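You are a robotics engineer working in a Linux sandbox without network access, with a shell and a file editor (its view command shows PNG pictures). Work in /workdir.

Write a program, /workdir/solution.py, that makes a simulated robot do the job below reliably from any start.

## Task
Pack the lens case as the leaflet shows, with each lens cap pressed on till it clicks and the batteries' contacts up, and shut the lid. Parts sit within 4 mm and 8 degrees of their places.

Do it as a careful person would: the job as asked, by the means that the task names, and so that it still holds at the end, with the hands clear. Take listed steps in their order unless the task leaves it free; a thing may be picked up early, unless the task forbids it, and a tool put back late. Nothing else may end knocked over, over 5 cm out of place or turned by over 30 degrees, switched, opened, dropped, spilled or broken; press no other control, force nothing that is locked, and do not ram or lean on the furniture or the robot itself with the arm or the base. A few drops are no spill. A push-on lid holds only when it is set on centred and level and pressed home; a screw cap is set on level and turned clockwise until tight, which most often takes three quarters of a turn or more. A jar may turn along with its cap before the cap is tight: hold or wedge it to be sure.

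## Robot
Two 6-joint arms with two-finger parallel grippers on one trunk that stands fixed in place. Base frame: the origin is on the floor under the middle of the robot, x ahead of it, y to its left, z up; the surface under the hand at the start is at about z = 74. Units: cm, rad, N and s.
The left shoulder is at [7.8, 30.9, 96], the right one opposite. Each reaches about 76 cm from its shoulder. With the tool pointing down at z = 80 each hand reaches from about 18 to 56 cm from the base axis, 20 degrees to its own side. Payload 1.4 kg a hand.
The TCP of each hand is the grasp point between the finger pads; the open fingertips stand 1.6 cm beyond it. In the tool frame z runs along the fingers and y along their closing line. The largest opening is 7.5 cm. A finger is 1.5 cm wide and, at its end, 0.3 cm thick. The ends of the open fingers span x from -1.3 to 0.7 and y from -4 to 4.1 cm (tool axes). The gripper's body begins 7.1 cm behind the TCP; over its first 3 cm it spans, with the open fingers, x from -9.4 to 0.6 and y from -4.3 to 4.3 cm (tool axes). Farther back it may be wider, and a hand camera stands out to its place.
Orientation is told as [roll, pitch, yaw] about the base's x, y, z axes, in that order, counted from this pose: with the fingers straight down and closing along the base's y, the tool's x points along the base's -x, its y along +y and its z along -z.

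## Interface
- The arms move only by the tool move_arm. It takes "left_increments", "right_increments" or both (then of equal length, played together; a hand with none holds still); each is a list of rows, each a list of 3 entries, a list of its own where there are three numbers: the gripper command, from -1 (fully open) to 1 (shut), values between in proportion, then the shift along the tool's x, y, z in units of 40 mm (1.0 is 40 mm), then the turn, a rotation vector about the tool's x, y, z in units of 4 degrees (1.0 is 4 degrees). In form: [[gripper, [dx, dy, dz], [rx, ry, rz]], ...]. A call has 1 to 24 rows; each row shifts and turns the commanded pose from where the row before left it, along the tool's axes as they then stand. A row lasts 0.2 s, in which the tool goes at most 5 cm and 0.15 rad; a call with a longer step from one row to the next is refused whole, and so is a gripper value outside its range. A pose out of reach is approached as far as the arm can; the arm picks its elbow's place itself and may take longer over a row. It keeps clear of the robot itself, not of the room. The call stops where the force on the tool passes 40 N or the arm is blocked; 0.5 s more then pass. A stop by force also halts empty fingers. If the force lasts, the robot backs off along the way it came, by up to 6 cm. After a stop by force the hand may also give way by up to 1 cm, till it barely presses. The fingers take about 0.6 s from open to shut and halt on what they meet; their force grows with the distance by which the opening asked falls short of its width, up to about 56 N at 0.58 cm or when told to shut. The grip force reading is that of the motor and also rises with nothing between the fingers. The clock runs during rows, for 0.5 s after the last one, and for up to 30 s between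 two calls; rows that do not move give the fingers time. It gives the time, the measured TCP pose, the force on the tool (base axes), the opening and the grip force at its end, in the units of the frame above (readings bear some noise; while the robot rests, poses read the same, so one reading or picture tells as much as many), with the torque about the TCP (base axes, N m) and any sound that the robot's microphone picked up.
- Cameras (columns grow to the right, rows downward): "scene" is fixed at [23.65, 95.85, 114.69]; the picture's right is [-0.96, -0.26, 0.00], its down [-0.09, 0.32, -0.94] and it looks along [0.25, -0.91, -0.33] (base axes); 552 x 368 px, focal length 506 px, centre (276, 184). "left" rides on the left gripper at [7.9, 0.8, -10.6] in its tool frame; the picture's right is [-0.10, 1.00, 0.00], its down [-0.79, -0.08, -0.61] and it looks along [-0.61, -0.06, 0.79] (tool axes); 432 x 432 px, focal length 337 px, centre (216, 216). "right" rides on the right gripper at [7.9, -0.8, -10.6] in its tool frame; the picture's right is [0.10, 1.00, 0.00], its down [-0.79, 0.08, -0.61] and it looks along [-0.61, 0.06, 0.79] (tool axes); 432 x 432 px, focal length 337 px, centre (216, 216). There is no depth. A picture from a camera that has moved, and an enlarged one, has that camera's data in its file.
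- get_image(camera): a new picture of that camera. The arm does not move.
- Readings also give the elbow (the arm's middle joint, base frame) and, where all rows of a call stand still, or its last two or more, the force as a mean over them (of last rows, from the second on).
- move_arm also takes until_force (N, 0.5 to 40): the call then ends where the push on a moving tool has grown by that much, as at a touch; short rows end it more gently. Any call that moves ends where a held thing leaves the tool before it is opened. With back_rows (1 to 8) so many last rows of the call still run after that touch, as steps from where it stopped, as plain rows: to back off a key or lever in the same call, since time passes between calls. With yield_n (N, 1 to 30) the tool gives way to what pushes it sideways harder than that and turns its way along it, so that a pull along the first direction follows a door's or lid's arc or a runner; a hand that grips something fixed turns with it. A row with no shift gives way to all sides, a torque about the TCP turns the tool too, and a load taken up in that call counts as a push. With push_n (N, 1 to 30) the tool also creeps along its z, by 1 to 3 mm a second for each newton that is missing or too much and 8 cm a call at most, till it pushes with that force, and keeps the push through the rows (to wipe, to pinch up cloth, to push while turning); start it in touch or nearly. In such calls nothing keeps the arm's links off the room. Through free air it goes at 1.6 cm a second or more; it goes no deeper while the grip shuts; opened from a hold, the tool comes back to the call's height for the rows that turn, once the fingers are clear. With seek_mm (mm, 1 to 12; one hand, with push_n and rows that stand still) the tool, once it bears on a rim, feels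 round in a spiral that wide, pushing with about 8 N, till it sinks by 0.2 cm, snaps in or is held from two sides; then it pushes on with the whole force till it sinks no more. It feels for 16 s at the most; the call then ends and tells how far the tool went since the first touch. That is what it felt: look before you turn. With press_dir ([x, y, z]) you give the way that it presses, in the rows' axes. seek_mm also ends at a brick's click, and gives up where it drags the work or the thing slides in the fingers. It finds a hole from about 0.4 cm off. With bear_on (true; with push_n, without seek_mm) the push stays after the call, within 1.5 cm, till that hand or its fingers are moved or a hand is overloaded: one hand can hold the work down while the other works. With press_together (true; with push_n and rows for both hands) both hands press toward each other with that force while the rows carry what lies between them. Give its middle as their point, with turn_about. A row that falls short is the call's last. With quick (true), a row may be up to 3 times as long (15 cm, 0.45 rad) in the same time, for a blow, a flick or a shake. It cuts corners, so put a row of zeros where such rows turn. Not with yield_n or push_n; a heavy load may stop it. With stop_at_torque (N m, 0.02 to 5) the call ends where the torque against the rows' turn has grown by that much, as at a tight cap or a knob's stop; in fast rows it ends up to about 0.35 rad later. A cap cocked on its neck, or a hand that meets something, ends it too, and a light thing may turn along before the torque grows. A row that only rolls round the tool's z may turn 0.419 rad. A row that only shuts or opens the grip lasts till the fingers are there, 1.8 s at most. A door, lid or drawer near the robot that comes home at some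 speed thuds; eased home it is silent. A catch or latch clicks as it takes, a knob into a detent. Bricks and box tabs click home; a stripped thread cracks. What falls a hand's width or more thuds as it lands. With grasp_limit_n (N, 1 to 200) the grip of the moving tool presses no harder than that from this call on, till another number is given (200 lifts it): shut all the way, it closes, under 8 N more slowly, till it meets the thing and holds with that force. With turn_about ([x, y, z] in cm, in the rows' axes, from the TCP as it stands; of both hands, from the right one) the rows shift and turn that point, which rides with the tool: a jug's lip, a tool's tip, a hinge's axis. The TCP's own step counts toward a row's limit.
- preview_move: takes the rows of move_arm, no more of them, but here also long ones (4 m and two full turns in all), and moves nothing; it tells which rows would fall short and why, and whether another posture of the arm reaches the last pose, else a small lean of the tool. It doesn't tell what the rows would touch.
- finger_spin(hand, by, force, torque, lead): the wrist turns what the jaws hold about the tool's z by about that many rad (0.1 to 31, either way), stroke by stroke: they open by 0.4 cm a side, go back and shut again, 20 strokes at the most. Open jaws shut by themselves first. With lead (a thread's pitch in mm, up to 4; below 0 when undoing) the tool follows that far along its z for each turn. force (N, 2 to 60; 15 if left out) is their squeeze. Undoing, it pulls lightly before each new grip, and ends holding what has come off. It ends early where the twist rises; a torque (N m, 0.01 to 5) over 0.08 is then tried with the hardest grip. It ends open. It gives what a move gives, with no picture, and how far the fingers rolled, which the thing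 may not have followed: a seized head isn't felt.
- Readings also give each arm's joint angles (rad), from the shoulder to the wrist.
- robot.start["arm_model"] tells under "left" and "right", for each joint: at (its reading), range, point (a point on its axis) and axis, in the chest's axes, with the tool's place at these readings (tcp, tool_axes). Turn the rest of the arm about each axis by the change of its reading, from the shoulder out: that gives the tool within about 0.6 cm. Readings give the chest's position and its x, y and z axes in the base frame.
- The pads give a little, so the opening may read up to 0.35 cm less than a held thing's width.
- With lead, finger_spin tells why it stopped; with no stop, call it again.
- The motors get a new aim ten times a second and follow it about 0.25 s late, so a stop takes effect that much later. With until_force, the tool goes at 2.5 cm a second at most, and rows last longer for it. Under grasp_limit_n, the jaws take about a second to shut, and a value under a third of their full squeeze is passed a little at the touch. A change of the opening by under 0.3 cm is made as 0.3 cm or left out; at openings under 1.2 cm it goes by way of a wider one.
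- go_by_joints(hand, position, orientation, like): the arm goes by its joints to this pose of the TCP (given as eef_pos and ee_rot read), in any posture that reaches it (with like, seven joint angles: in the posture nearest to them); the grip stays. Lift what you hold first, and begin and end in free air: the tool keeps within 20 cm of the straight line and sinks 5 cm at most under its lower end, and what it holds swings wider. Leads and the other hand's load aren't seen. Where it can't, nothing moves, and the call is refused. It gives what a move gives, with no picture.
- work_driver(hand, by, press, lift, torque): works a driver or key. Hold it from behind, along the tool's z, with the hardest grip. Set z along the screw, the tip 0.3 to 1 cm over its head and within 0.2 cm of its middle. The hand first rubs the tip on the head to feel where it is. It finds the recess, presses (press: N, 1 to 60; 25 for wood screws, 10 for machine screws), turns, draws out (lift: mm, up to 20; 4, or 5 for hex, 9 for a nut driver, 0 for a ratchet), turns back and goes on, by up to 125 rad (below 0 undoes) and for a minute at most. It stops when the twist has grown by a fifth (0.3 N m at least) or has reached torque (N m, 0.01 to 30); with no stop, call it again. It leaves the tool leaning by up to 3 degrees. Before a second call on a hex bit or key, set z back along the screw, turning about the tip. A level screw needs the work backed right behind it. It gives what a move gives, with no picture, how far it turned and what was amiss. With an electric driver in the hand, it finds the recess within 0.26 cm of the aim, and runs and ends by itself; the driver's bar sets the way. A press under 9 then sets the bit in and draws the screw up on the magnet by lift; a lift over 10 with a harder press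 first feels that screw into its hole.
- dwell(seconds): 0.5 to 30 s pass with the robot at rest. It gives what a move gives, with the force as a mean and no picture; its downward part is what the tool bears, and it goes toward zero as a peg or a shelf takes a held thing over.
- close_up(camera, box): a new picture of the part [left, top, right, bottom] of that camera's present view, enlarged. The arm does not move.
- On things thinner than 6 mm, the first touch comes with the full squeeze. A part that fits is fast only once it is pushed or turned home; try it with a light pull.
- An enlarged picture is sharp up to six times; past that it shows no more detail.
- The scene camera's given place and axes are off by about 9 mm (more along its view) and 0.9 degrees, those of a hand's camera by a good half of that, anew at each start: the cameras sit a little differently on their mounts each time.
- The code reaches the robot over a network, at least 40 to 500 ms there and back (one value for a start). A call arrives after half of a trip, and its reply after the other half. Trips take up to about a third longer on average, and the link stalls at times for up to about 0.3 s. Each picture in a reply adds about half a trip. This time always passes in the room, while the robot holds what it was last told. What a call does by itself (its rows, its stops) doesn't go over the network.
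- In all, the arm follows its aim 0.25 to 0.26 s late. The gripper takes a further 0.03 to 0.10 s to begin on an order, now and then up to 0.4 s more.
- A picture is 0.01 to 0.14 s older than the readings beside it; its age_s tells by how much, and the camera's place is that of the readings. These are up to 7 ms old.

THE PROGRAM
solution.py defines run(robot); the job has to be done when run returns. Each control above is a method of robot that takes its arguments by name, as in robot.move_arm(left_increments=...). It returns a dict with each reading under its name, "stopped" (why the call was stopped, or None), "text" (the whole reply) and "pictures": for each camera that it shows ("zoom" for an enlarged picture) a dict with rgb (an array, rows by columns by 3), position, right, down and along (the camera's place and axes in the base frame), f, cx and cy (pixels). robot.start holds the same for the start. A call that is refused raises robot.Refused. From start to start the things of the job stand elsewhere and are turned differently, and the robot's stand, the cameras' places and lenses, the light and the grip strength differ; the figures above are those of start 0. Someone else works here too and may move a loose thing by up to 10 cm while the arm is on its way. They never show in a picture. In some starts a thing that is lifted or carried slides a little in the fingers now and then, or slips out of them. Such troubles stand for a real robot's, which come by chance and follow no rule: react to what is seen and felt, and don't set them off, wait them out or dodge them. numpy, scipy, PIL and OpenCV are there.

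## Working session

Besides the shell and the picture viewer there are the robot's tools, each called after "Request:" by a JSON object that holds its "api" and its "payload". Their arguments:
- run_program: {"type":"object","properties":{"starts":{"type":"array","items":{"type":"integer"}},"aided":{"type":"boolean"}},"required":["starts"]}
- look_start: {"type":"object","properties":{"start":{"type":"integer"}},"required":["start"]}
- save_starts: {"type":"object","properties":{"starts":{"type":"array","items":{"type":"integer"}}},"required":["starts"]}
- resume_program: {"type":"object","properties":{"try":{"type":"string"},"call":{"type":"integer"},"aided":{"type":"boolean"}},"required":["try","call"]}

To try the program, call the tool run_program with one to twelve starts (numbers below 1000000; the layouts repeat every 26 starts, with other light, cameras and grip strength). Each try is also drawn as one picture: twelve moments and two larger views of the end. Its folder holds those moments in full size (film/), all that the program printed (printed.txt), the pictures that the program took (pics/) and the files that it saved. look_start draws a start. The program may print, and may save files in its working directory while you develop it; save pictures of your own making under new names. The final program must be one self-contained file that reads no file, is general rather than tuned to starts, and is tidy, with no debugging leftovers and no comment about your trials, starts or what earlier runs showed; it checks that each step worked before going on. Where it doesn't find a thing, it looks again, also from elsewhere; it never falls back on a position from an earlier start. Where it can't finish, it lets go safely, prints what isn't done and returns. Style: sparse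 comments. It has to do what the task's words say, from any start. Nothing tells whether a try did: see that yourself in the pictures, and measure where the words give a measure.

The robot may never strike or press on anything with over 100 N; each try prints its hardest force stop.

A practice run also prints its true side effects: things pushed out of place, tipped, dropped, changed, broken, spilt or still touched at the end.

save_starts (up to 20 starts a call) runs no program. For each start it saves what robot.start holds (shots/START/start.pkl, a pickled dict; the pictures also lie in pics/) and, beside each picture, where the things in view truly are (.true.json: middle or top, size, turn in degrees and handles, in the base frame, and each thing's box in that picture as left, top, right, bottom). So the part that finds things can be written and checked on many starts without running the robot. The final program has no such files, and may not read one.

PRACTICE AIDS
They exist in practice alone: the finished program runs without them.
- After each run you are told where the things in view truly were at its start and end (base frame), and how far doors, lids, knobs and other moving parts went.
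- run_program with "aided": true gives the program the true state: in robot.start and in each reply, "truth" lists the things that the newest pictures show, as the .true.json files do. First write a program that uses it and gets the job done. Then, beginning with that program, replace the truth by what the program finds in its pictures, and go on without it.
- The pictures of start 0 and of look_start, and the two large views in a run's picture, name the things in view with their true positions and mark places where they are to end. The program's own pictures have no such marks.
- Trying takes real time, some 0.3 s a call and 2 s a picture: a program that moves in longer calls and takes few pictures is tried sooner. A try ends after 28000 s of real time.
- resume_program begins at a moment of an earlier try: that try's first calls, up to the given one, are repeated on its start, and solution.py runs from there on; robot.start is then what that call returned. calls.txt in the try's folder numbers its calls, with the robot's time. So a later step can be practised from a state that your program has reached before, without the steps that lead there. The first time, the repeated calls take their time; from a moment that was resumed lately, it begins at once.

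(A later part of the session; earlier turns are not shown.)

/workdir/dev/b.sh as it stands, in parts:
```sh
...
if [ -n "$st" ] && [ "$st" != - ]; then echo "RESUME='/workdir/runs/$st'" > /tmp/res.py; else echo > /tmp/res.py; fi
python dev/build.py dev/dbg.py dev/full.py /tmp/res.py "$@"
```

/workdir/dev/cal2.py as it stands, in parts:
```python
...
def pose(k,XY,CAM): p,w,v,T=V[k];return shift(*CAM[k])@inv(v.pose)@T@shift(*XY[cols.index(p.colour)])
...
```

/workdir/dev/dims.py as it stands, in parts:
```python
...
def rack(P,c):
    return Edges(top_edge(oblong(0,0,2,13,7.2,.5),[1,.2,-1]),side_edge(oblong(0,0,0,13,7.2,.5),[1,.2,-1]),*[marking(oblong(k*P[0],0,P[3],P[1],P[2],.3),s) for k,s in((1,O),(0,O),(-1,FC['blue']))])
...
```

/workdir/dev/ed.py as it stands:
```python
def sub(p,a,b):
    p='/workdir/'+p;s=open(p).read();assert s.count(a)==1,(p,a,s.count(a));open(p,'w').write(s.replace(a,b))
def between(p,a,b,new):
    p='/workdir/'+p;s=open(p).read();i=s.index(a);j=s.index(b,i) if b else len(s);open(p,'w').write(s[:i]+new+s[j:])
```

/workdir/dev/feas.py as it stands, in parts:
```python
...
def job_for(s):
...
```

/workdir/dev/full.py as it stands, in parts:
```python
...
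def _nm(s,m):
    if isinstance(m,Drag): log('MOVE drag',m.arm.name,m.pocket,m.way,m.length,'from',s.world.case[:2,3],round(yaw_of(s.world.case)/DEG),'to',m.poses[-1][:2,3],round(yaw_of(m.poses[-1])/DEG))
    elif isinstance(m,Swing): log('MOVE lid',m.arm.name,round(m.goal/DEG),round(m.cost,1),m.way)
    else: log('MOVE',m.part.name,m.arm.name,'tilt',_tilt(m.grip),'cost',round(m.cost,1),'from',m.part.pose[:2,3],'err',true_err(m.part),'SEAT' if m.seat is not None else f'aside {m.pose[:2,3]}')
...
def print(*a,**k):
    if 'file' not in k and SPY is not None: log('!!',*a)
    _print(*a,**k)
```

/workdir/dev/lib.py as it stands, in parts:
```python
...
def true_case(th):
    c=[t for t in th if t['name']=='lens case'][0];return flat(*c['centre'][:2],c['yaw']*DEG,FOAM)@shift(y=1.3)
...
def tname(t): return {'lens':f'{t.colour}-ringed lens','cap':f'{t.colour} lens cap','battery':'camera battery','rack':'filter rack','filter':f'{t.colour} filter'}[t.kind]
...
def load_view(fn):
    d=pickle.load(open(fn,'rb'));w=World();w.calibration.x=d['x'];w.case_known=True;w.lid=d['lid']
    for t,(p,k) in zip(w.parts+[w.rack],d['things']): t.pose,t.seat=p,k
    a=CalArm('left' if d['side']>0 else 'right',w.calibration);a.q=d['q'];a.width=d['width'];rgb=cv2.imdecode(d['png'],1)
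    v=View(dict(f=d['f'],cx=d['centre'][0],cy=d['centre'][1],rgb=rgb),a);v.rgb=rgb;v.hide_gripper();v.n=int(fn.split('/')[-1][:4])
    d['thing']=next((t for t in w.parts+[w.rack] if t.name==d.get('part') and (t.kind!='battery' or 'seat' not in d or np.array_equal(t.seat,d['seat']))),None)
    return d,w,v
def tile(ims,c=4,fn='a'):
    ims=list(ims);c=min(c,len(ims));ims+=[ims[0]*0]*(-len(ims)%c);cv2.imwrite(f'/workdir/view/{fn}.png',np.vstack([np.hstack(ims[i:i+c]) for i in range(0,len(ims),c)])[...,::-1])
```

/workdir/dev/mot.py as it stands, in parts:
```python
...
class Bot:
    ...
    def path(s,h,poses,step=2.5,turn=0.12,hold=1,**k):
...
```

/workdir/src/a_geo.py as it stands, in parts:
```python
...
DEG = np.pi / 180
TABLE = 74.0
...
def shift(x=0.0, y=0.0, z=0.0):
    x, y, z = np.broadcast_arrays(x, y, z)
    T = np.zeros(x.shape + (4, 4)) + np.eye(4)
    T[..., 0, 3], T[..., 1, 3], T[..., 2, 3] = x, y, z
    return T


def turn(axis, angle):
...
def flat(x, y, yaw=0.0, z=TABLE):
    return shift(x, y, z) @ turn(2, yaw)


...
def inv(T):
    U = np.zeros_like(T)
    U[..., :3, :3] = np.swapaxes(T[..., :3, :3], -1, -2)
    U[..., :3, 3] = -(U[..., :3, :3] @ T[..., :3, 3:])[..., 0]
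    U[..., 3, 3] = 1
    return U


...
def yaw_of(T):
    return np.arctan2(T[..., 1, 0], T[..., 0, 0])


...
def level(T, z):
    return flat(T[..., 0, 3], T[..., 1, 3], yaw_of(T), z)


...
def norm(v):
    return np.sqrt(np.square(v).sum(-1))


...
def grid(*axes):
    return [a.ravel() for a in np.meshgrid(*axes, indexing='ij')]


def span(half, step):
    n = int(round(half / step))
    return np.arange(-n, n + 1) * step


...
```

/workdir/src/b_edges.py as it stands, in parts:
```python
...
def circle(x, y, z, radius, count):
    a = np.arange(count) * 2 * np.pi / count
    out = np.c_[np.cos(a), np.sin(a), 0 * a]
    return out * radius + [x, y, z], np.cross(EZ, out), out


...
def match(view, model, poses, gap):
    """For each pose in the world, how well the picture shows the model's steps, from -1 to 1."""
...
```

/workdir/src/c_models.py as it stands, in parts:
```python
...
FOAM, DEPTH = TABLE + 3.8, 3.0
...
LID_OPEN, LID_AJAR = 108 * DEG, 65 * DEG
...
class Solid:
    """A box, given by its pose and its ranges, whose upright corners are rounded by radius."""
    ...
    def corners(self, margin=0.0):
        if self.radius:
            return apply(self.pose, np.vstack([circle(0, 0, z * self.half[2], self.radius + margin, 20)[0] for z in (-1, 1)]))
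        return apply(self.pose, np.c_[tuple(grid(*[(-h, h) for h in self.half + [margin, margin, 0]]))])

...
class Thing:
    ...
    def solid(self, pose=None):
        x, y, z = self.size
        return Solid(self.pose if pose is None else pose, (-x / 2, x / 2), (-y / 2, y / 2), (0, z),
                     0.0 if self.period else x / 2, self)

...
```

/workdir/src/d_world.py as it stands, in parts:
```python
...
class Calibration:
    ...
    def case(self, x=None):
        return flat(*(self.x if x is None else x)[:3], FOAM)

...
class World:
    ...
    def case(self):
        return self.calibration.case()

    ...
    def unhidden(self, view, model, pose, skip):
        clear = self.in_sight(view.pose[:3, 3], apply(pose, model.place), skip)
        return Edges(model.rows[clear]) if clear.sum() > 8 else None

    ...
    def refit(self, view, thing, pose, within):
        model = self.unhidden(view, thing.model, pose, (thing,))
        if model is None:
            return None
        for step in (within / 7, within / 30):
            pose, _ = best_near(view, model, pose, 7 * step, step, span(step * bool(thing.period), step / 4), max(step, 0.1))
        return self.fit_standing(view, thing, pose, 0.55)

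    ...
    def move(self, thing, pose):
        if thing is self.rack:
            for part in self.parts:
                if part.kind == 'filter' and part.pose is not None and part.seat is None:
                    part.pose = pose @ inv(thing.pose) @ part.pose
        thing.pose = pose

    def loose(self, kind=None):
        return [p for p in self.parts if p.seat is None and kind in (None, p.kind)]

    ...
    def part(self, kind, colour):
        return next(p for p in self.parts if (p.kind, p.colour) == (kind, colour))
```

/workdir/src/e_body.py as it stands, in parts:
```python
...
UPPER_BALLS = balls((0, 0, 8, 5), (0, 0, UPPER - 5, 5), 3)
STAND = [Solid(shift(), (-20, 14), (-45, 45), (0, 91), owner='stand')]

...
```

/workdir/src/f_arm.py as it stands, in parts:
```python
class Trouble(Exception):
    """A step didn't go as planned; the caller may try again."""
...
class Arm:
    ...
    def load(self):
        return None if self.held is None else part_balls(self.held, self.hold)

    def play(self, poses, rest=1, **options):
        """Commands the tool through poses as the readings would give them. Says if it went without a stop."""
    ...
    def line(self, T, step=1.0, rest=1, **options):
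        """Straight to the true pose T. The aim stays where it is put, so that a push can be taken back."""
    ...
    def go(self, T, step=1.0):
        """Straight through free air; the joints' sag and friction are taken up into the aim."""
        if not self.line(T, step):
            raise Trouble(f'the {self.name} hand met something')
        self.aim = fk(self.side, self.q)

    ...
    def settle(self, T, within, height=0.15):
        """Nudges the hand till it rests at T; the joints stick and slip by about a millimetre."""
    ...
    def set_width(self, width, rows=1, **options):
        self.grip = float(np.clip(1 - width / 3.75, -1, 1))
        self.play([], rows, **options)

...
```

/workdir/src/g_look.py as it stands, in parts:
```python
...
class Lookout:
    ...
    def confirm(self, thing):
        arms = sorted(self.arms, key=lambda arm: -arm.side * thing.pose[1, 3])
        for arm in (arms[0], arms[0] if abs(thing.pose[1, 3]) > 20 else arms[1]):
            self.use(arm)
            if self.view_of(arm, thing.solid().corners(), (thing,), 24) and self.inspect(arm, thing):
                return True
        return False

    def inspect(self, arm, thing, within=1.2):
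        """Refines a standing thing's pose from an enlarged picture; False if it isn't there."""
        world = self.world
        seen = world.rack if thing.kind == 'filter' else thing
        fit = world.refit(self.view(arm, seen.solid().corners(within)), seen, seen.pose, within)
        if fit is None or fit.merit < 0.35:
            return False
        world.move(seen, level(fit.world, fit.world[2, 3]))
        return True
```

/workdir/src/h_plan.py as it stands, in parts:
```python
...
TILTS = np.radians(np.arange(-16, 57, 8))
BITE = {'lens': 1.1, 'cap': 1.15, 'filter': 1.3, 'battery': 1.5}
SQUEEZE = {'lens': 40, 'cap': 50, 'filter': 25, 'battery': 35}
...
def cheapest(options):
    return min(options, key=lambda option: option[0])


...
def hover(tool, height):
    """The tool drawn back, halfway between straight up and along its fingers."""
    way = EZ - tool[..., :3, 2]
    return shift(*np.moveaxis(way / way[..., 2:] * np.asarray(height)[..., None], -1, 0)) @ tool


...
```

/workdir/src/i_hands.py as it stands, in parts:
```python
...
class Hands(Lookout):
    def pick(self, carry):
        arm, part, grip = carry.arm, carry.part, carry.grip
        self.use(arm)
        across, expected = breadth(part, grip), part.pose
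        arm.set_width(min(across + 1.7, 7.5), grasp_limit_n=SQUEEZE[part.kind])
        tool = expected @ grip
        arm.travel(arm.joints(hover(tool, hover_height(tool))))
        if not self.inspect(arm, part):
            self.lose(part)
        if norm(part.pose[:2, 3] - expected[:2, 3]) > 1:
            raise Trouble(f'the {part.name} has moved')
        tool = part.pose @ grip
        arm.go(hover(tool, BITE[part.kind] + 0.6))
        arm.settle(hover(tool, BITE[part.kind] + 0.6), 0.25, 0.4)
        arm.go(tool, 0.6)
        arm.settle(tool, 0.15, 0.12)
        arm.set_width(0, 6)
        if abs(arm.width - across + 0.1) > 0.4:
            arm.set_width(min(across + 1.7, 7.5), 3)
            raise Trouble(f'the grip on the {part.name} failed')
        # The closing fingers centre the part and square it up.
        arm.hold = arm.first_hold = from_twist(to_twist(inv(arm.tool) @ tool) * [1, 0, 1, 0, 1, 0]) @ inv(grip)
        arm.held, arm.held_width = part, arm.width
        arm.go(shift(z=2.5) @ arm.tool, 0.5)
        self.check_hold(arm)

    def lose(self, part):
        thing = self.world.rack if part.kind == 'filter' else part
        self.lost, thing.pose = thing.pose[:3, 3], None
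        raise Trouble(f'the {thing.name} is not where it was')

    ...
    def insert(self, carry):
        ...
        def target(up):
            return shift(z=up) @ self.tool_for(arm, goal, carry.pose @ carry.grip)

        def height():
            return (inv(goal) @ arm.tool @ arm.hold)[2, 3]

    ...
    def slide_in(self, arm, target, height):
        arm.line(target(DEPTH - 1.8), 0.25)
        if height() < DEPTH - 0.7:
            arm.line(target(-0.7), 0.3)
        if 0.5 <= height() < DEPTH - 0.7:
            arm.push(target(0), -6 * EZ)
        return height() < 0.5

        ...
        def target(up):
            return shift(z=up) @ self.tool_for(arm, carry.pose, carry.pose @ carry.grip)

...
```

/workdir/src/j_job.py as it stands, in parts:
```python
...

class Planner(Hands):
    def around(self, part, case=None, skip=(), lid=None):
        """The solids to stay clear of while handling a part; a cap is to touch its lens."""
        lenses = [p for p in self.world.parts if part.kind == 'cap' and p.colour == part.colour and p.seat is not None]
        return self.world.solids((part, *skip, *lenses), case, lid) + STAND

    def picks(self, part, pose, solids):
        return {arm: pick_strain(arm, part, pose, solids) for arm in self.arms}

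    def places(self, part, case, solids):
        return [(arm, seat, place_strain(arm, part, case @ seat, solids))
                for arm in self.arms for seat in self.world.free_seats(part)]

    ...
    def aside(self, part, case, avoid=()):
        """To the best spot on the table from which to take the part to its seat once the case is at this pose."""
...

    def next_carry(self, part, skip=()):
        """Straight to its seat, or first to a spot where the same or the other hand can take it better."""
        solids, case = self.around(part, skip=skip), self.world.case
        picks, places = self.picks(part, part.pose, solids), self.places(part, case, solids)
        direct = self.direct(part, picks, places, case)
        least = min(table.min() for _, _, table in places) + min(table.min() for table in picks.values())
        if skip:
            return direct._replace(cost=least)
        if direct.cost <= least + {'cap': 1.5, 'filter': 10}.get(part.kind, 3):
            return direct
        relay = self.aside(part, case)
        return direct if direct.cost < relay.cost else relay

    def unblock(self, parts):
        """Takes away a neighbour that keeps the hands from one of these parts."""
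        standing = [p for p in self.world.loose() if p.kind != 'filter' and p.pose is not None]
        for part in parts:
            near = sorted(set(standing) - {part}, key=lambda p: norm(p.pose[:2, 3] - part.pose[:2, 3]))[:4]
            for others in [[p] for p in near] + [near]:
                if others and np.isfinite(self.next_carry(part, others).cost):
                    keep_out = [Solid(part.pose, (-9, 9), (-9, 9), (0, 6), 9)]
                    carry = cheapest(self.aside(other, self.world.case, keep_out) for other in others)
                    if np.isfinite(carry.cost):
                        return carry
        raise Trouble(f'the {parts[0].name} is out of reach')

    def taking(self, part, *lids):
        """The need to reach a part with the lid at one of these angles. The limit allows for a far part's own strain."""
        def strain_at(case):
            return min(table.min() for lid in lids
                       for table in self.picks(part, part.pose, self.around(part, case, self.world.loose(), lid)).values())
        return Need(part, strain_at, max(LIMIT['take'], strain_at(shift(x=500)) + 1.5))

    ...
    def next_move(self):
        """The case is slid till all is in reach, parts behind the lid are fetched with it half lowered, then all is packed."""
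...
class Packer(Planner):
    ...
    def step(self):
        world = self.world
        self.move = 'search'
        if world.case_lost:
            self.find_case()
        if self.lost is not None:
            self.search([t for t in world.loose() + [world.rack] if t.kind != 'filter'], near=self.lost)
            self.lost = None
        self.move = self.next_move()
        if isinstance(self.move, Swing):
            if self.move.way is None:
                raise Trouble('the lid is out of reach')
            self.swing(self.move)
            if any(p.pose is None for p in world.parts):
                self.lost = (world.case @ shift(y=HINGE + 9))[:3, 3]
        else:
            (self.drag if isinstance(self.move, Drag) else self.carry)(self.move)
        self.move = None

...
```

View /workdir/runs/028_start4/film.png

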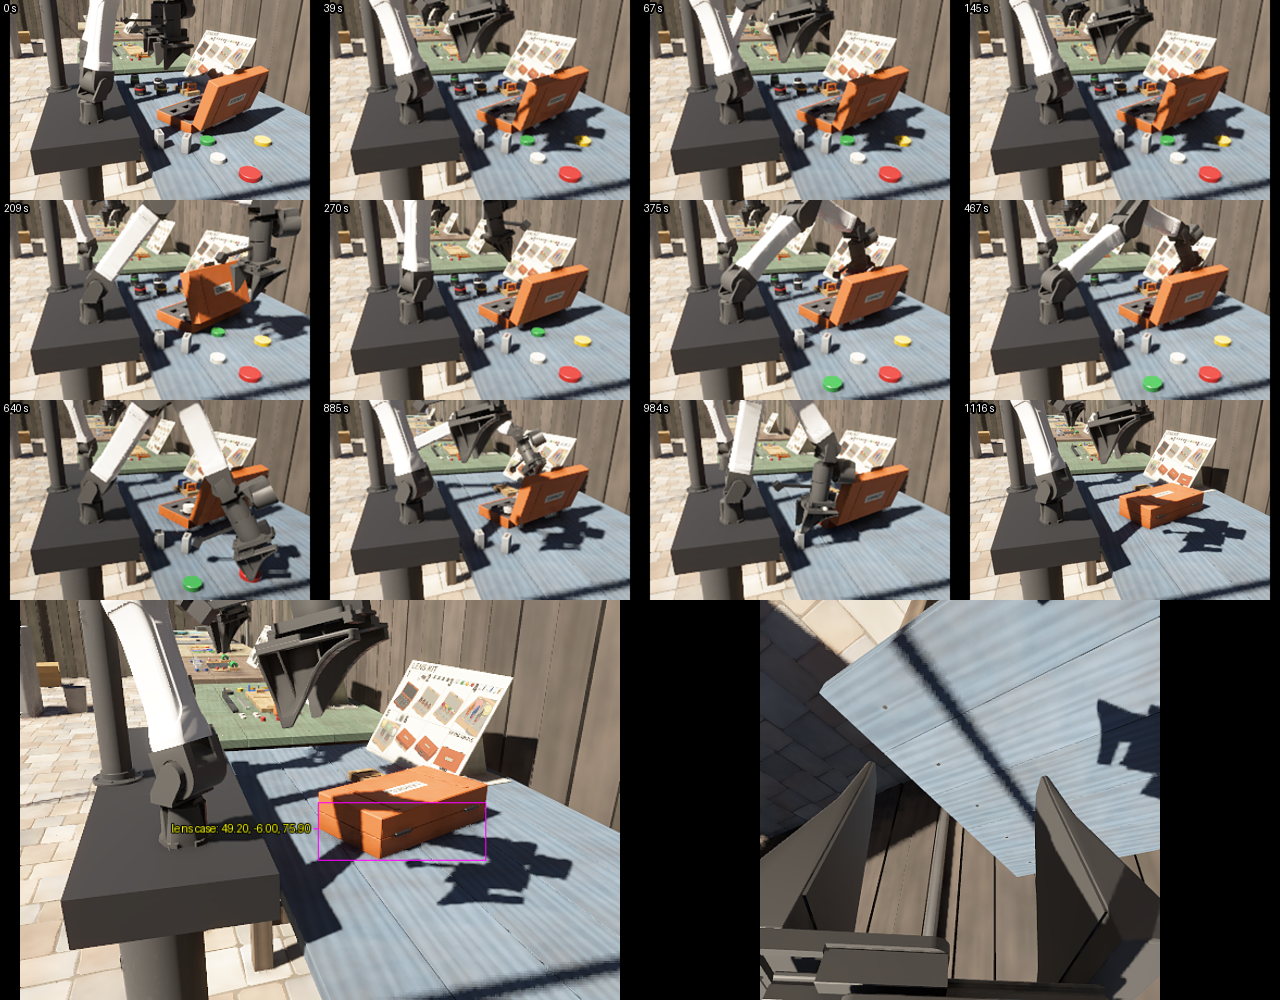

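```bash
cd /workdir/dev; cat > t.py <<'EOF'
from lib import *
ims=[]
for s in (0,2,4,5,6,7):
    f=glob.glob(f'/workdir/shots/{s}/pics/*scene.png')[0];im=cv2.imread(f)[...,::-1].copy();J=json.load(open(f[:-4]+'.json'))
    if s==0: print(J)
    P=pickle.load(open(f'/workdir/shots/{s}/start.pkl','rb'))['pictures']['scene']
    R=np.array([P['right'],P['down'],P['along']]);im=(255*(im/255.)**.6).astype(np.uint8)
    def px(X): X=(np.array(X)-P['position'])@R.T;return tuple((X[:2]/X[2]*P['f']+[P['cx'],P['cy']]).astype(int).tolist())
    for x,z,c in((14,91,(255,0,255)),(18,89,(0,255,0))):
        for a,b in(((x,-45,z),(x,45,z)),((x,-45,z),(-10,-45,z)),((x,45,z),(-10,45,z))): cv2.line(im,px(a),px(b),c,1,16)
    ims.append(im);print(s,P['position'])
tile(ims,3)
EOF
python t.py
```

```text
{'position': [23.65, 95.85, 114.69], 'right': [-0.9644, -0.2643, 0.0], 'down': [-0.0865, 0.3155, -0.945], 'along': [0.2498, -0.9114, -0.3271], 'f': 505.5, 'cx': 276.0, 'cy': 184.0, 'age_s': 0.12}
0 [ 23.65  95.85 114.69]
2 [ 22.09 -90.73 116.76]
4 [  5.74 -99.8  116.61]
5 [ 36.01  85.5  122.84]
6 [ 31.91 103.6  112.09]
7 [ 20.89  88.99 111.1 ]
```

View /workdir/view/a.png

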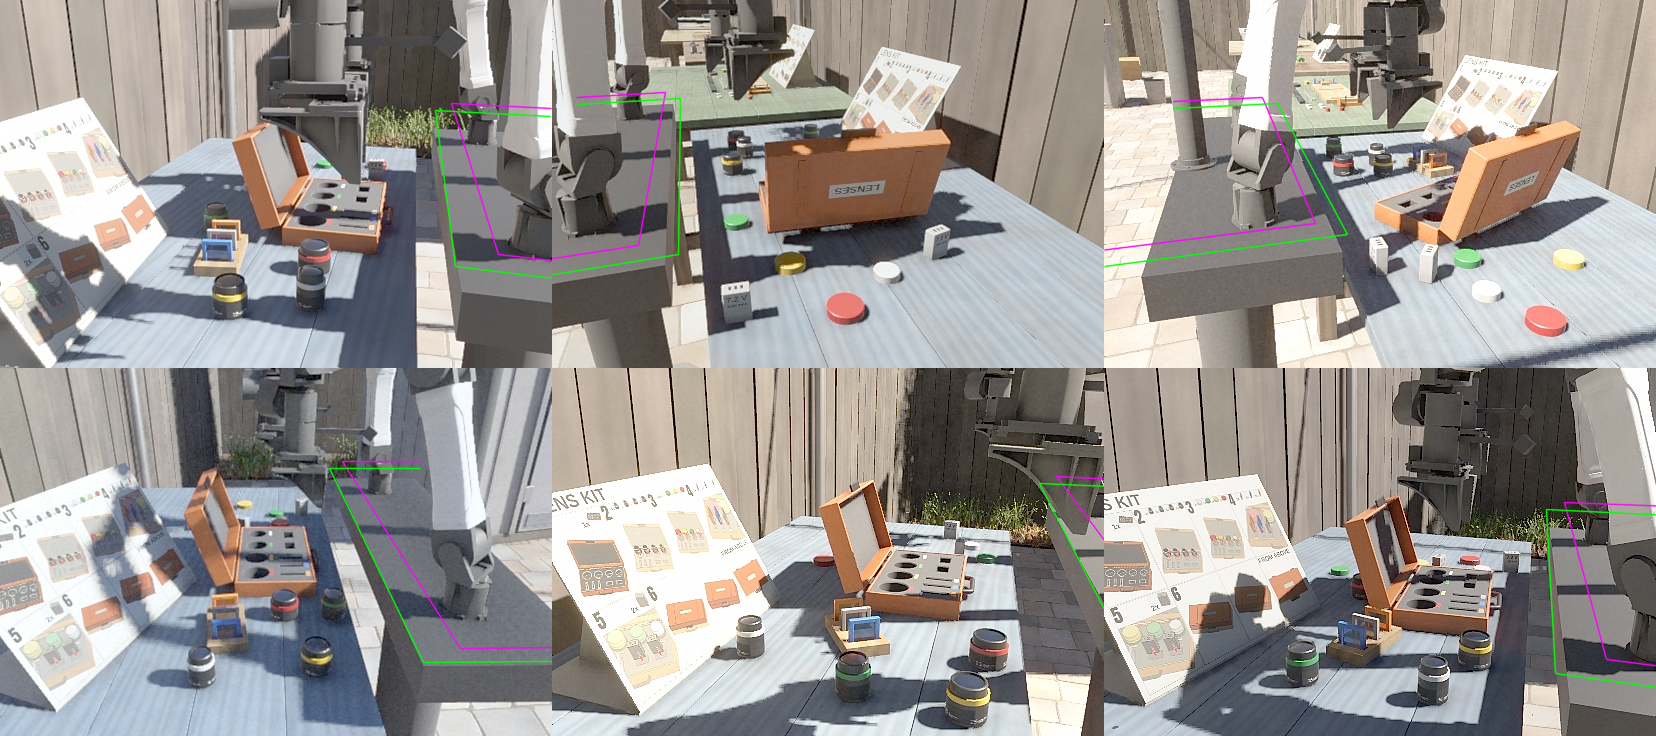

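```bash
cd /workdir/dev; cat sim.py; ls ../runs/028_start1/state*; ls ../runs/028_start6/state*
```

```text
from feas import *
def simulate(s,draw=False):
    j=job_for(s);w=j.world;t0=time.process_time();out=[]
    if s==22: w.part('cap','white').pose=flat(56.2,1.3)
    c0=w.case
    try:
        for _ in range(40):
            m=j.next_move()
            if isinstance(m,Drag):
                w.calibration.put_case(m.poses[-1],.1);out.append(f'DRAG({m.arm.name[0]} p{m.pocket[0]:.0f},{m.pocket[1]:.0f} {m.length})')
            elif isinstance(m,Swing):
                w.lid=m.goal;out.append(f'LID{m.goal/DEG:.0f}:{m.cost:.1f}')
                if m.goal==0 or m.way is None: break
            else:
                tag=m.part.colour[:1]+m.part.kind[0].upper()+f'{np.degrees(np.arccos(-m.grip[2,2])):.0f}'+m.arm.name[0]
                if m.seat is None: m.part.pose=m.pose;out.append('*'+tag)
                else: m.part.seat=m.seat;out.append(tag+f':{m.cost:.1f}')
    except Trouble as t: out.append('TROUBLE '+str(t))
    print(s,' '.join(out),'| moved',(w.case-c0)[:2,3].round(0),round(wrap(yaw_of(w.case)-yaw_of(c0))/DEG),'t%.0f'%(time.process_time()-t0),flush=True)
if __name__=='__main__':
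    for s in map(int,sys.argv[1:]): simulate(s)
../runs/028_start1/state110.pkl
../runs/028_start1/state121.pkl
../runs/028_start1/state133.pkl
../runs/028_start1/state145.pkl
../runs/028_start1/state157.pkl
../runs/028_start1/state178.pkl
../runs/028_start1/state190.pkl
../runs/028_start1/state213.pkl
../runs/028_start1/state246.pkl
../runs/028_start1/state271.pkl
../runs/028_start1/state284.pkl
../runs/028_start1/state313.pkl
../runs/028_start1/state350.pkl
../runs/028_start1/state373.pkl
../runs/028_start1/state397.pkl
../runs/028_start1/state416.pkl
../runs/028_start1/state417.pkl
../runs/028_start1/state418.pkl
../runs/028_start1/state87.pkl
../runs/028_start1/state96.pkl
../runs/028_start6/state105.pkl
../runs/028_start6/state115.pkl
../runs/028_start6/state125.pkl
../runs/028_start6/state135.pkl
../runs/028_start6/state145.pkl
../runs/028_start6/state179.pkl
../runs/028_start6/state204.pkl
../runs/028_start6/state216.pkl
../runs/028_start6/state228.pkl
../runs/028_start6/state241.pkl
../runs/028_start6/state265.pkl
../runs/028_start6/state276.pkl
../runs/028_start6/state287.pkl
../runs/028_start6/state298.pkl
../runs/028_start6/state321.pkl
../runs/028_start6/state356.pkl
../runs/028_start6/state388.pkl
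../runs/028_start6/state414.pkl
../runs/028_start6/state417.pkl
../runs/028_start6/state418.pkl
../runs/028_start6/state75.pkl
```

```bash
cd /workdir/dev; cat feas.py | head -30; cat >> feas.py <<'EOF'
def job_from(fn):
    j=job_for(0);w=j.world;S=pickle.load(open('/workdir/runs/'+fn,'rb'))
    w.calibration.x,w.calibration.P,w.leaflet,w.lid,w.table=S['x'],S['P'],S['leaflet'],S['lid'],S['table']
    for t,(p,k) in zip(w.parts+[w.rack],S['things']): t.pose,t.seat=p,k
    return j
EOF
cat > t.py <<'EOF'
from feas import *
np.set_printoptions(precision=1,linewidth=200)
j=job_from('028_start1/state416.pkl');w=j.world;p=w.part('cap','green');so=j.around(p)
print(w.case[:2,3],p.pose[:3,3])
for arm,seat,t in j.places(p,w.case,so): print(arm.name,'place',t.min(0))
for arm,t in j.picks(p,p.pose,so).items(): print(arm.name,'pick',t.min(0))
for skip in ([w.part('cap','white')],[w.part('cap','yellow')],['lid']):
  for arm,seat,t in j.places(p,w.case,j.around(p,skip=skip)): print(skip,arm.name,'place',t.min(0))
j=job_from('028_start6/state115.pkl');w=j.world;p=w.part('cap','red');so=j.around(p)
print(w.case[:2,3],p.pose[:3,3],w.lid/DEG)
for arm,t in j.picks(p,p.pose,so).items(): print(arm.name,'pick',t.min(0))
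for arm,t in j.picks(p,p.pose,j.around(p,skip=w.loose())).items(): print(arm.name,'pick free',t.min(0))
print([(q.name,q.pose[:2,3]) for q in w.parts])
EOF
python t.py
```

```text
from lib import *
class FakeRobot:
    start={'stopped':None,'text':'','pictures':{'left':None,'right':None}}
    for h,y in(('left',42),('right',-42)): start.update({h+'_ee_rot':[0,0,0],h+'_eef_pos':[25,y,102],h+'_gripper_width':7.5,h+'_ft_force':[0,0,0]})
def job_for(s):
    j=Packer(FakeRobot());w=j.world;th=truth_db()[s];w.calibration.put_case(true_case(th),.1);w.case_known=True
    for t in w.parts+[w.rack]:
        c=[x for x in th if x['name']==tname(t)]
        if t.kind=='battery' and t is w.parts[-1]: c=[x for x in c if norm(np.subtract(x['centre'][:2],c[0]['centre'][:2]))>3]
        if c: t.pose=flat(*c[0]['centre'][:2],c[0]['yaw']*DEG,TABLE+RACK_FLOOR*(t.kind=='filter'))
    l=[x for x in th if x['name']=='leaflet']
    if l: w.leaflet=flat(*l[0]['centre'][:2],l[0]['yaw']*DEG)@shift(y=-9.4)
    C=np.vstack([x.corners() for x in w.solids(('lid','leaflet'))])[:,:2];w.table=np.array([C.min(0),C.max(0)]);w.table[0,0]=25 if s in(6,8,9,15,17,18,19,21,23,25) else 30 if s in(3,10,20) else 20
    for a in j.arms: a.q=a.park.copy()
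    return j
if __name__=='__main__':
  for s in map(int,sys.argv[1:]):
    j=job_for(s);w=j.world;t0=time.process_time();take,place=j.troubles(w.case,[])
    miss=[p.name for p in w.parts if p.pose is None]
    print(s,'unknown',miss,'| take',[p.name for p in w.parts if p.pose is not None and not take(p)],'| place',[p.name for p in w.parts[:-1] if not place(p)],'| lid',[round(float(plan_lid(a,w,w.case,w.parts)[0]),1) for a in j.arms],'t%.1f'%(time.process_time()-t0),flush=True)
[38.  -1.9] [ 41.9 -42.9  73.8]
right place [1.2 1.  1.2 1.7 2.3 2.5 2.8 3.3 4.  4.8]
left place [2.  1.8 inf 1.8 1.6 2.2 2.6 3.1 3.8 4.9]
right pick [inf inf inf inf inf inf inf inf inf inf]
left pick [inf inf inf inf inf inf inf inf inf inf]
[<lib.Thing object at 0x7f6fa2aa18c0>] right place [1.2 1.  1.2 1.7 2.3 2.5 2.8 3.3 4.  4.8]
[<lib.Thing object at 0x7f6fa2aa18c0>] left place [1.9 1.7 inf 1.8 1.6 2.2 2.6 3.1 3.8 4.9]
[<lib.Thing object at 0x7f6fa2755490>] right place [1.2 1.  1.2 1.7 2.3 2.5 2.8 3.3 4.  4.8]
[<lib.Thing object at 0x7f6fa2755490>] left place [2.  1.8 inf 1.8 1.6 2.2 2.6 3.1 3.8 4.9]
['lid'] right place [1.2 0.8 0.8 1.5 2.2 2.5 2.8 3.3 4.  4.8]
['lid'] left place [2.  1.7 1.6 1.5 1.6 2.  2.5 3.  3.8 4.9]
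[47.8  5.8] [70.2 -6.1 74.4] 66.68604994209863
right pick [inf inf inf inf inf inf inf inf inf inf]
left pick [inf inf inf inf inf inf inf inf inf inf]
right pick free [inf inf inf inf inf inf inf inf 3.8 inf]
left pick free [inf inf inf inf inf inf inf inf inf inf]
[('red lens', array([30.7, 33.5])), ('yellow lens', array([33.3, 48.2])), ('green lens', array([48.3, 47.8])), ('white lens', array([67. , 41.6])), ('red cap', array([70.2, -6.1])), ('yellow cap', array([ 60.6, -13.7])), ('green cap', array([ 32.1, -21.1])), ('white cap', array([ 35.9, -32.1])), ('orange filter', array([54.5, 28.3])), ('blue filter', array([49.9, 35.3])), ('grey filter', array([52.2, 31.8])), ('battery', array([ 38.7, -19.7])), ('battery', array([ 42.4, -41.6]))]
```

```bash
cd /workdir/dev; cat > t.py <<'EOF'
from lib import *
out={}
for fn in sorted(glob.glob('/workdir/runs/028*/views/*seat.pkl')):
    d,w,v=load_view(fn);p=d['thing'];S=w.case@d['seat'];m=w.unhidden(v,p.close,S,(p,)) or p.close
    def best(z,h): 
        P=S@shift(*grid(span(h,.08),span(h,.08),z));s=match(v,m,P,.08);return s.max()
    out.setdefault(p.kind,[]).append(f"{best(span(.24,.08),.32):.2f}/{best(np.arange(.9,3.3,.1),.32):.2f}")
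for k in out: print(k,' '.join(out[k]))
EOF
python t.py; grep -h "IN " ../runs/028*/log.txt | awk '{print $4}' | sort | uniq -c;  grep -h -B1 "IN False" ../runs/028*/log.txt | cut -c1-130
```

```text
lens 0.59/0.53 0.98/0.42 0.65/0.43 0.99/0.64 0.73/0.61 0.84/0.40 0.85/0.55 0.82/0.66 0.81/0.40 0.78/0.41 0.95/0.52 0.83/0.56 0.93/0.34 0.98/0.37 0.83/0.33 0.85/0.30 0.94/0.55 0.98/0.67 0.90/0.51 0.95/0.41 0.96/0.41 0.95/0.47 0.95/0.45 0.96/0.47
cap 0.99/0.46 0.99/0.66 0.88/0.65 1.00/0.87 0.96/0.56 1.00/0.87 0.93/0.73 0.92/0.62 0.99/0.69 0.90/0.61 0.87/0.54 0.93/0.39 0.84/0.71 0.93/0.44 0.98/0.67 0.98/0.65 0.87/0.51 0.98/0.76 0.98/0.72 1.00/0.85 0.97/0.72 0.97/0.59
filter 0.98/0.88 0.93/0.83 0.86/0.67 0.89/0.56 0.81/0.70 0.85/0.82 0.94/0.74 1.00/0.67 1.00/0.84 0.99/0.88 0.85/0.85
battery 0.91/0.88 0.93/0.52 0.71/0.28 0.77/0.59 1.00/0.23 0.97/0.57
     10 False
     63 True
[625 1087s]   sight unseen 0 est [ 0.16 -0.15  3.83] TRUE [-0.14 -0.22  4.2 ] yaw 0 tilt [1]
[631 1098s]   IN False h 1.85 [-0.5 -2.6 16.4] TRUE [ 0.25 -0.09  2.6 ] yaw 0 tilt [15]
--
[229 397s]   sight unseen 0 est [-0.25  0.02  4.29] TRUE [-0.08  0.11  4.2 ] yaw 0 tilt [1]
[232 403s]   IN False h 2.45 [-0.4  0.3  0.1] TRUE [0.32 0.12 2.3 ] yaw 0 tilt [2]
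--
[283 472s]   sight unseen 0 est [0.31 0.08 4.13] TRUE [0.11 0.07 4.  ] yaw 0 tilt [0]
[286 477s]   IN False h 2.75 [5.1 0.2 4.8] TRUE [-0.59 -0.08  2.5 ] yaw 0 tilt [3]
--
[528 858s]   sight unseen 0 est [0.07 0.05 4.18] TRUE [-0.04  0.05  4.1 ] yaw -1 tilt [1]
[531 864s]   IN False h 2.82 [-0.9  0.1  2.4] TRUE [-0.34  0.03  2.7 ] yaw -1 tilt [6]
--
[408 763s]   sight unseen 0 est [0.14 0.21 4.25] TRUE [0.06 0.12 4.3 ] yaw 0 tilt [0]
[415 773s]   IN False h 2.33 [ 1.6 -1.8  4.7] TRUE [-0.07  0.06  2.6 ] yaw 0 tilt [0]
--
[477 864s]   sight unseen 0 est [-0.13 -0.08  4.19] TRUE [-0.1  -0.04  4.2 ] yaw 0 tilt [0]
[482 872s]   IN False h 2.53 [-12.    5.9   3.5] TRUE [0.07 0.11 2.6 ] yaw 0 tilt [1]
--
[489 878s]   sight unseen 0 est [0.17 0.04 3.86] TRUE [0.16 0.07 3.8 ] yaw 0 tilt [1]
[492 885s]   IN False h 2.59 [1.2 1.1 2.9] TRUE [-0.02  0.14  2.6 ] yaw 0 tilt [1]
--
[499 892s]   sight unseen 0 est [-0.09  0.04  4.27] TRUE [-0.15  0.09  4.2 ] yaw 0 tilt [0]
[502 899s]   IN False h 2.58 [2.1 0.3 5.9] TRUE [-0.11  0.18  2.6 ] yaw 0 tilt [1]
--
[143 268s]   sight unseen 0 est [-0.32  0.    4.13] TRUE [0.02 0.21 4.  ] yaw 0 tilt [0]
[146 275s]   IN False h 2.51 [0.6 0.8 2.9] TRUE [0.32 0.2  2.4 ] yaw 0 tilt [2]
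--
[161 365s]   sight unseen 0 est [-0.22  0.15  4.25] TRUE [0.01 0.25 4.2 ] yaw 0 tilt [0]
[165 373s]   IN False h 2.74 [ 1.4 -0.4  3.7] TRUE [0.51 0.22 2.6 ] yaw 0 tilt [2]
```

```bash
cd /workdir; for r in runs/028*; do awk '/MOVE/{m=$4" "$5" "$6" "$7" "$8} /IN False/{print FILENAME,$1,m}' $r/log.txt; done; awk '$1+0>=478 && $1+0<=482 || $1+0>=490 && $1+0<=492 || $1+0>=500&&$1+0<=513' runs/028_start4/trace.txt | cut -c1-170; grep -A3 "^\[509" runs/028_start4/log.txt | cut -c1-130
```

```text
runs/028_start0/log.txt [631 orange filter left tilt 0
runs/028_start1/log.txt [232 red lens left tilt 8
runs/028_start2/log.txt [286 red lens right tilt 24
runs/028_start2/log.txt [531 grey filter right tilt 40
runs/028_start4/log.txt [415 grey filter left tilt 24
runs/028_start4/log.txt [482 orange filter left tilt 40
runs/028_start4/log.txt [492 orange filter left tilt 40
runs/028_start4/log.txt [502 orange filter left tilt 40
runs/028_start5/log.txt [146 white lens left tilt 32
runs/028_start6/log.txt [165 yellow lens left tilt 16
478 866.7 left 4 at [58.97  0.2  83.5 ] off [-0.04 -0.11 -0.04] F [-1.7  0.   0.1] w 0.73 {}
479 867.5 left 1 at [58.98  0.18 83.45] off [-0.02 -0.11 -0.05] F [ 8.2 -2.8 -0.4] w 0.73 {}
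480 868.4 left 1 at [59.12  0.47 83.29] off [ 0.09  0.09 -0.21] F [-13.3   5.   -0.6] w 0.73 {}
481 869.3 left 1 at [58.97  0.23 83.41] off [ 0.02 -0.03 -0.28] F [-0.6  0.4 -0.1] w 0.73 {}
482 871.9 left 10 at [59.02  0.26 82.62] off [ 0.01 -0.03  1.33] F [-12.    5.9   3.5] w 0.73 {}
490 881.4 left 3 at [58.99  0.44 83.56] off [-0.08 -0.06  0.01] F [ 3.1 -1.2  0.7] w 0.73 {}
491 882.3 left 1 at [59.04  0.48 83.61] off [-0.01 -0.    0.05] F [-1.3  1.3 -1.1] w 0.73 {}
492 885.2 left 11 at [59.16  0.39 82.68] off [ 0.09 -0.09  1.39] F [1.2 1.1 2.9] w 0.73 {}
500 894.9 left 4 at [59.24  0.32 83.65] off [0.1  0.1  0.11] F [-10.7   4.9  -0.1] w 0.73 {}
501 895.8 left 1 at [59.19  0.27 83.61] off [0.02 0.03 0.04] F [ 1.9 -0.9  0.9] w 0.73 {}
502 898.7 left 11 at [59.15  0.27 82.66] off [0.01 0.07 1.38] F [2.1 0.3 5.9] w 0.73 {}
503 900.1 left 4 at [58.95  0.39 82.5 ] off [-0.2   0.12 -0.17] F [ 0.9 -1.  -0.4] w 0.73 {}
504 901.8 left 5 at [58.75  0.48 83.17] off [-0.2   0.07 -1.12] F [ 1.5 -0.6 -0.1] w 0.73 {}
506 904.4 left 3 at [59.39  0.09 85.31] off [ 0.27 -0.14  1.22] F [-1.6  2.  -0.6] w 0.73 {}
507 905.7 left 3 at [59.09  0.27 83.83] off [-0.04  0.02 -0.27] F [-13.1   6.   -1. ] w 0.73 {}
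510 908.7 left 3 at [58.78  0.59 83.  ] off [-0.13 -0.05 -0.54] F [ 4.  -1.8  0.1] w 0.73 {}
511 909.8 left 2 at [58.71  0.65 83.22] off [-0.19  0.01 -0.32] F [ 0.3 -0.4 -0.9] w 0.73 {}
512 910.7 left 1 at [58.96  0.63 83.79] off [ 0.11 -0.    0.34] F [-2.9  0.5 -0.2] w 0.73 {}
513 911.5 left 1 at [58.95  0.58 83.81] off [ 0.15 -0.05  0.55] F [ 1.3 -1.3  0.6] w 0.73 {}
[509 906s]   hold s1.00 n42 w0.73 shift [ 0.08  0.02 -0.07] turn [ 0.18 -0.64  0.02]
[509 906s]   sight unseen 0 est [-0.02  0.21  3.74] TRUE [-0.02  0.14  3.8 ] yaw 0 tilt [1]
[519 920s]   IN True h 0.13 [ 5.1 -3.2  0.7] TRUE [-0.06  0.05  0.1 ] yaw 0 tilt [0]
[523 925s]   seat 1.00 [-0.24 -0.48  0.5 ] TRUE [-0.06  0.05  0.  ] yaw 0 tilt [0]
[523 925s] MOVE battery right tilt 0 cost 1.4 from [ 32.59 -34.3 ] err 0.19 SEAT
```

```bash
cd /workdir/dev; cat > /tmp/e1.py <<'EOF'
import sys; sys.path.insert(0,'/workdir/dev')
from ed import *
sub('src/e_body.py',"STAND = [Solid(shift(), (-20, 14), (-45, 45), (0, 91), owner='stand')]","STAND = [Solid(shift(), (-20, 17.3), (-47, 47), (0, 89), owner='stand')]")
f='src/h_plan.py'
sub(f,"BITE = {'lens': 1.1,","BITE = {'lens': 0.95,")
f='src/g_look.py'
between(f,"    def inspect(self",None,'''    def inspect(self, arm, thing, within=1.2):
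        """Refines a standing thing's pose from an enlarged picture. Gives the pose as this hand sees it, or None."""
        world = self.world
        whole = world.rack if thing.kind == 'filter' else thing
        view = self.view(arm, np.vstack([whole.solid().corners(within), thing.solid().corners(within)]))
        for seen, least in ((whole, 0.6), (thing, 0.35), (whole, 0.35))[thing is whole:]:
            fit = world.refit(view, seen, seen.pose, within)
            if fit is not None and fit.merit > least:
                rise = fit.world[2, 3] - seen.pose[2, 3]
                world.move(whole, level(fit.world @ inv(seen.pose) @ whole.pose, TABLE))
                return shift(z=rise) @ thing.pose
        return None
''')
sub(f,"(thing,), 24) and self.inspect(arm, thing):","(thing,), 24) and self.inspect(arm, thing) is not None:")
f='src/i_hands.py'
between(f,"        if not self.inspect(arm, part):\n            self.lose(part)\n        if norm(part","        # The closing",'''        pose = self.inspect(arm, part)
        if pose is None:
            self.lose(part)
        if norm(pose[:2, 3] - expected[:2, 3]) > 1:
            raise Trouble(f'the {part.name} has moved')
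        tool = pose @ grip
        arm.go(hover(tool, BITE[part.kind] + 0.6))
        arm.settle(hover(tool, BITE[part.kind] + 0.6), 0.25, 0.4)
        arm.go(tool, 0.6)
        for higher in (0, 0.25, 0.5):
            arm.settle(shift(z=higher) @ tool, 0.15, 0.12)
            arm.set_width(0, 6)
            misfit = arm.width - across + 0.1
            if abs(misfit) < 0.35:
                break
            arm.set_width(min(across + 1.7, 7.5), 3)
            # Only a lens that was taken by its wider ring is worth another try, a little higher.
            if part.kind != 'lens' or not 0 < misfit < 1 or higher > 0.4:
                raise Trouble(f'the grip on the {part.name} failed')
''')
sub(f,"""        if not self.inspect(arm, part):
            self.lose(part)

    def carry""","""        if self.inspect(arm, part) is None:
            self.lose(part)

    def carry""")
sub(f,"""        arm.line(target(DEPTH - 1.8), 0.25)
        if height() < DEPTH - 0.7:
""","""        \"\"\"Lowers the part into its pocket; one that catches on the rim is wiggled.\"\"\"
        arm.line(target(DEPTH - 1.8), 0.25)
        for radius in (0.3, 0.55):
            if height() > DEPTH - 0.7:
                arm.play([shift(*aside) @ arm.aim for aside in circle(0, 0, 0, radius, 8)[0]] + [arm.aim])
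        if height() < DEPTH - 0.7:
""")
f='src/j_job.py'
between(f,"    def next_carry(","    def taking(",'''    def next_carry(self, part):
        """Straight to its seat, or first to a spot where the same or the other hand can take it better."""
        solids, case = self.around(part), self.world.case
        picks, places = self.picks(part, part.pose, solids), self.places(part, case, solids)
        direct = self.direct(part, picks, places, case)
        if direct.cost <= least_strain(picks, places) + {'cap': 1.5, 'filter': 10}.get(part.kind, 3):
            return direct
        relay = self.aside(part, case)
        return direct if direct.cost < relay.cost else relay

    def unblock(self, parts):
        """The carry that takes away a neighbour which keeps the hands from one of these parts."""
        case = self.world.case
        standing = [p for p in self.world.loose() if p.kind != 'filter' and p.pose is not None]
        for part in parts:
            near = sorted(set(standing) - {part}, key=lambda p: norm(p.pose[:2, 3] - part.pose[:2, 3]))[:4]
            for others in [[p] for p in near] + [near]:
                picks = self.picks(part, part.pose, self.around(part, skip=others))
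                places = self.places(part, case, self.around(part, skip=others, lid=LID_OPEN))
                if others and np.isfinite(least_strain(picks, places)):
                    keep_out = [Solid(part.pose, (-9, 9), (-9, 9), (0, 6), 9)]
                    carry = cheapest(self.aside(other, case, keep_out) for other in others)
                    if np.isfinite(carry.cost):
                        return carry
        return None

''')
sub(f,"""

class Planner(Hands):""","""

def least_strain(picks, places):
    return min(table.min() for table in picks.values()) + min(table.min() for _, _, table in places)


class Planner(Hands):""")
sub(f,"""            if np.isfinite(carry.cost):
                return carry
            for part in behind:""","""            carry = carry if np.isfinite(carry.cost) else self.unblock(behind)
            if carry:
                return carry
            for part in behind:""")
sub(f,"""        self.move = self.next_move()
""","""        move = self.next_move()
        if move is None:
            raise Trouble('the next part is out of reach')
        self.move = move
""")
sub('dev/dbg.py',"    if isinstance(m,Drag): log","    if m is None: return\n    if isinstance(m,Drag): log")
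EOF
python /tmp/e1.py; cat > t.py <<'EOF'
from lib import *
for r in (0,2,4,5):
  for fn in sorted(glob.glob(f'/workdir/runs/028_start{r}/views/*refit.pkl')):
    d,w,v=load_view(fn)
    if d['part']!='rack' or 'lens case' not in d['known']: continue
    G=w.case@inv(true_case(d['known']['lens case']));tool=v.tool
    F=[p for p in w.parts if p.kind=='filter' and p.seat is None and p.pose is not None]
    if not F: continue
    p=min(F,key=lambda p:norm(p.pose[:2,3]-(tool@shift(z=4))[:2,3]))
    if norm(p.pose[:3,3]-tool[:3,3])>11: continue
    t=d['known'][tname(p)][0];T=G@flat(*t['centre'][:2],t['yaw']*DEG,TABLE+.6);T=T@turn(2,np.pi*round(yaw_of(inv(T)@p.pose)/np.pi))
    s=''
    rel=inv(w.rack.pose)@p.pose;w.move(w.rack,d['pose'])
    for th in (w.rack,p):
        f=w.refit(v,th,th.pose,1.2)
        s+=' NONE' if f is None else f'  m{f.merit:.2f} {(inv(T)@f.world@(rel if th is w.rack else shift()))[:3,3].round(2)}'
    print(r,v.n,p.name,s)
EOF
python t.py | head -50
```

```text
0 487 blue filter   m0.66 [-0.09 -0.34  0.11]  m0.76 [-0.08 -0.31  0.11]
0 511 grey filter   m0.90 [ 0.05 -0.37  0.14]  m0.72 [ 0.05 -0.34  0.11]
0 536 orange filter   m0.23 [-1.12 -0.26  0.26]  m0.61 [ 0.12 -0.23  0.32]
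0 547 orange filter   m0.26 [-0.75 -0.32  0.23]  m0.61 [ 0.13 -0.27  0.3 ]
0 558 orange filter   m0.22 [-0.54 -0.29  0.22]  m0.56 [ 0.13 -0.24  0.33]
0 566 orange filter   m0.13 [-1.1  -0.4   0.01]  m0.55 [-0.25 -0.3   0.21]
0 574 orange filter   m0.27 [-1.29 -0.18  0.25]  m0.55 [-0.48 -0.21  0.21]
0 582 orange filter   m0.20 [-0.57 -0.28  0.21]  m0.52 [-1.83  0.16 -0.1 ]
0 593 orange filter   m0.25 [-0.42 -0.22  0.23]  m0.58 [ 0.05 -0.19  0.31]
0 604 orange filter   m0.35 [-1.33 -0.18  0.27]  m0.50 [-0.44 -0.22  0.2 ]
0 612 orange filter   m0.94 [-0.04 -0.07  0.1 ]  m0.54 [-0.07 -0.06  0.09]
2 489 orange filter   m0.71 [0.35 0.38 0.11]  m0.64 [0.25 0.36 0.1 ]
2 512 grey filter   m0.52 [0.48 0.51 0.15]  m0.41 [1.34 0.72 0.04]
2 548 blue filter  NONE  m0.63 [0.21 0.64 0.22]
2 556 blue filter  NONE  m0.57 [0.25 0.63 0.23]
2 570 blue filter   m0.33 [0.4  0.58 0.15]  m0.63 [0.23 0.56 0.22]
2 584 blue filter   m0.31 [0.35 0.58 0.19]  m0.63 [0.24 0.57 0.24]
2 598 blue filter   m0.32 [0.63 0.61 0.13]  m0.61 [0.25 0.58 0.2 ]
2 606 blue filter   m0.24 [0.33 0.66 0.14]  m0.60 [0.21 0.62 0.21]
2 620 blue filter   m0.23 [0.31 0.5  0.2 ]  m0.66 [0.16 0.47 0.23]
2 634 blue filter  NONE  m0.62 [0.18 0.5  0.23]
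2 648 blue filter  NONE  m0.62 [0.16 0.58 0.23]
2 656 blue filter   m0.32 [0.36 0.63 0.16]  m0.64 [0.23 0.61 0.22]
2 671 blue filter   m0.29 [1.18 0.65 0.15]  m0.54 [0.28 0.6  0.21]
2 685 blue filter   m0.27 [0.29 0.63 0.11]  m0.58 [0.16 0.6  0.16]
2 699 blue filter   m0.28 [0.54 0.67 0.14]  m0.61 [0.25 0.63 0.21]
2 707 blue filter  NONE  m0.58 [0.13 0.31 0.22]
4 388 grey filter   m0.81 [ 0.14  0.03 -0.07]  m0.70 [0.14 0.34 0.17]
4 436 blue filter   m0.41 [ 0.26 -0.15 -0.04]  m0.53 [0.27 0.1  0.14]
4 460 orange filter   m0.35 [ 0.25 -0.27  0.05]  m0.76 [ 0.27 -0.03  0.16]
5 359 blue filter   m0.73 [-0.   -0.14  0.08]  m0.50 [-0.03 -0.1   0.13]
5 382 orange filter   m0.76 [ 0.05 -0.29  0.12]  m0.68 [ 0.09 -0.26  0.08]
5 403 grey filter   m0.99 [ 0.16 -0.46  0.03]  m0.67 [ 0.17 -0.34  0.11]Traceback (most recent call last):
  File "/tmp/e1.py", line 107, in <module>
    sub('dev/dbg.py',"    if isinstance(m,Drag): log","    if m is None: return\n    if isinstance(m,Drag): log")
    ~~~^^^^^^^^^^^^^^^^^^^^^^^^^^^^^^^^^^^^^^^^^^^^^^^^^^^^^^^^^^^^^^^^^^^^^^^^^^^^^^^^^^^^^^^^^^^^^^^^^^^^^^^^^^
  File "/workdir/dev/ed.py", line 2, in sub
    p='/workdir/'+p;s=open(p).read();assert s.count(a)==1,(p,a,s.count(a));open(p,'w').write(s.replace(a,b))
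                                            ^^^^^^^^^^^^^
AssertionError: ('/workdir/dev/dbg.py', '    if isinstance(m,Drag): log', 0)
```

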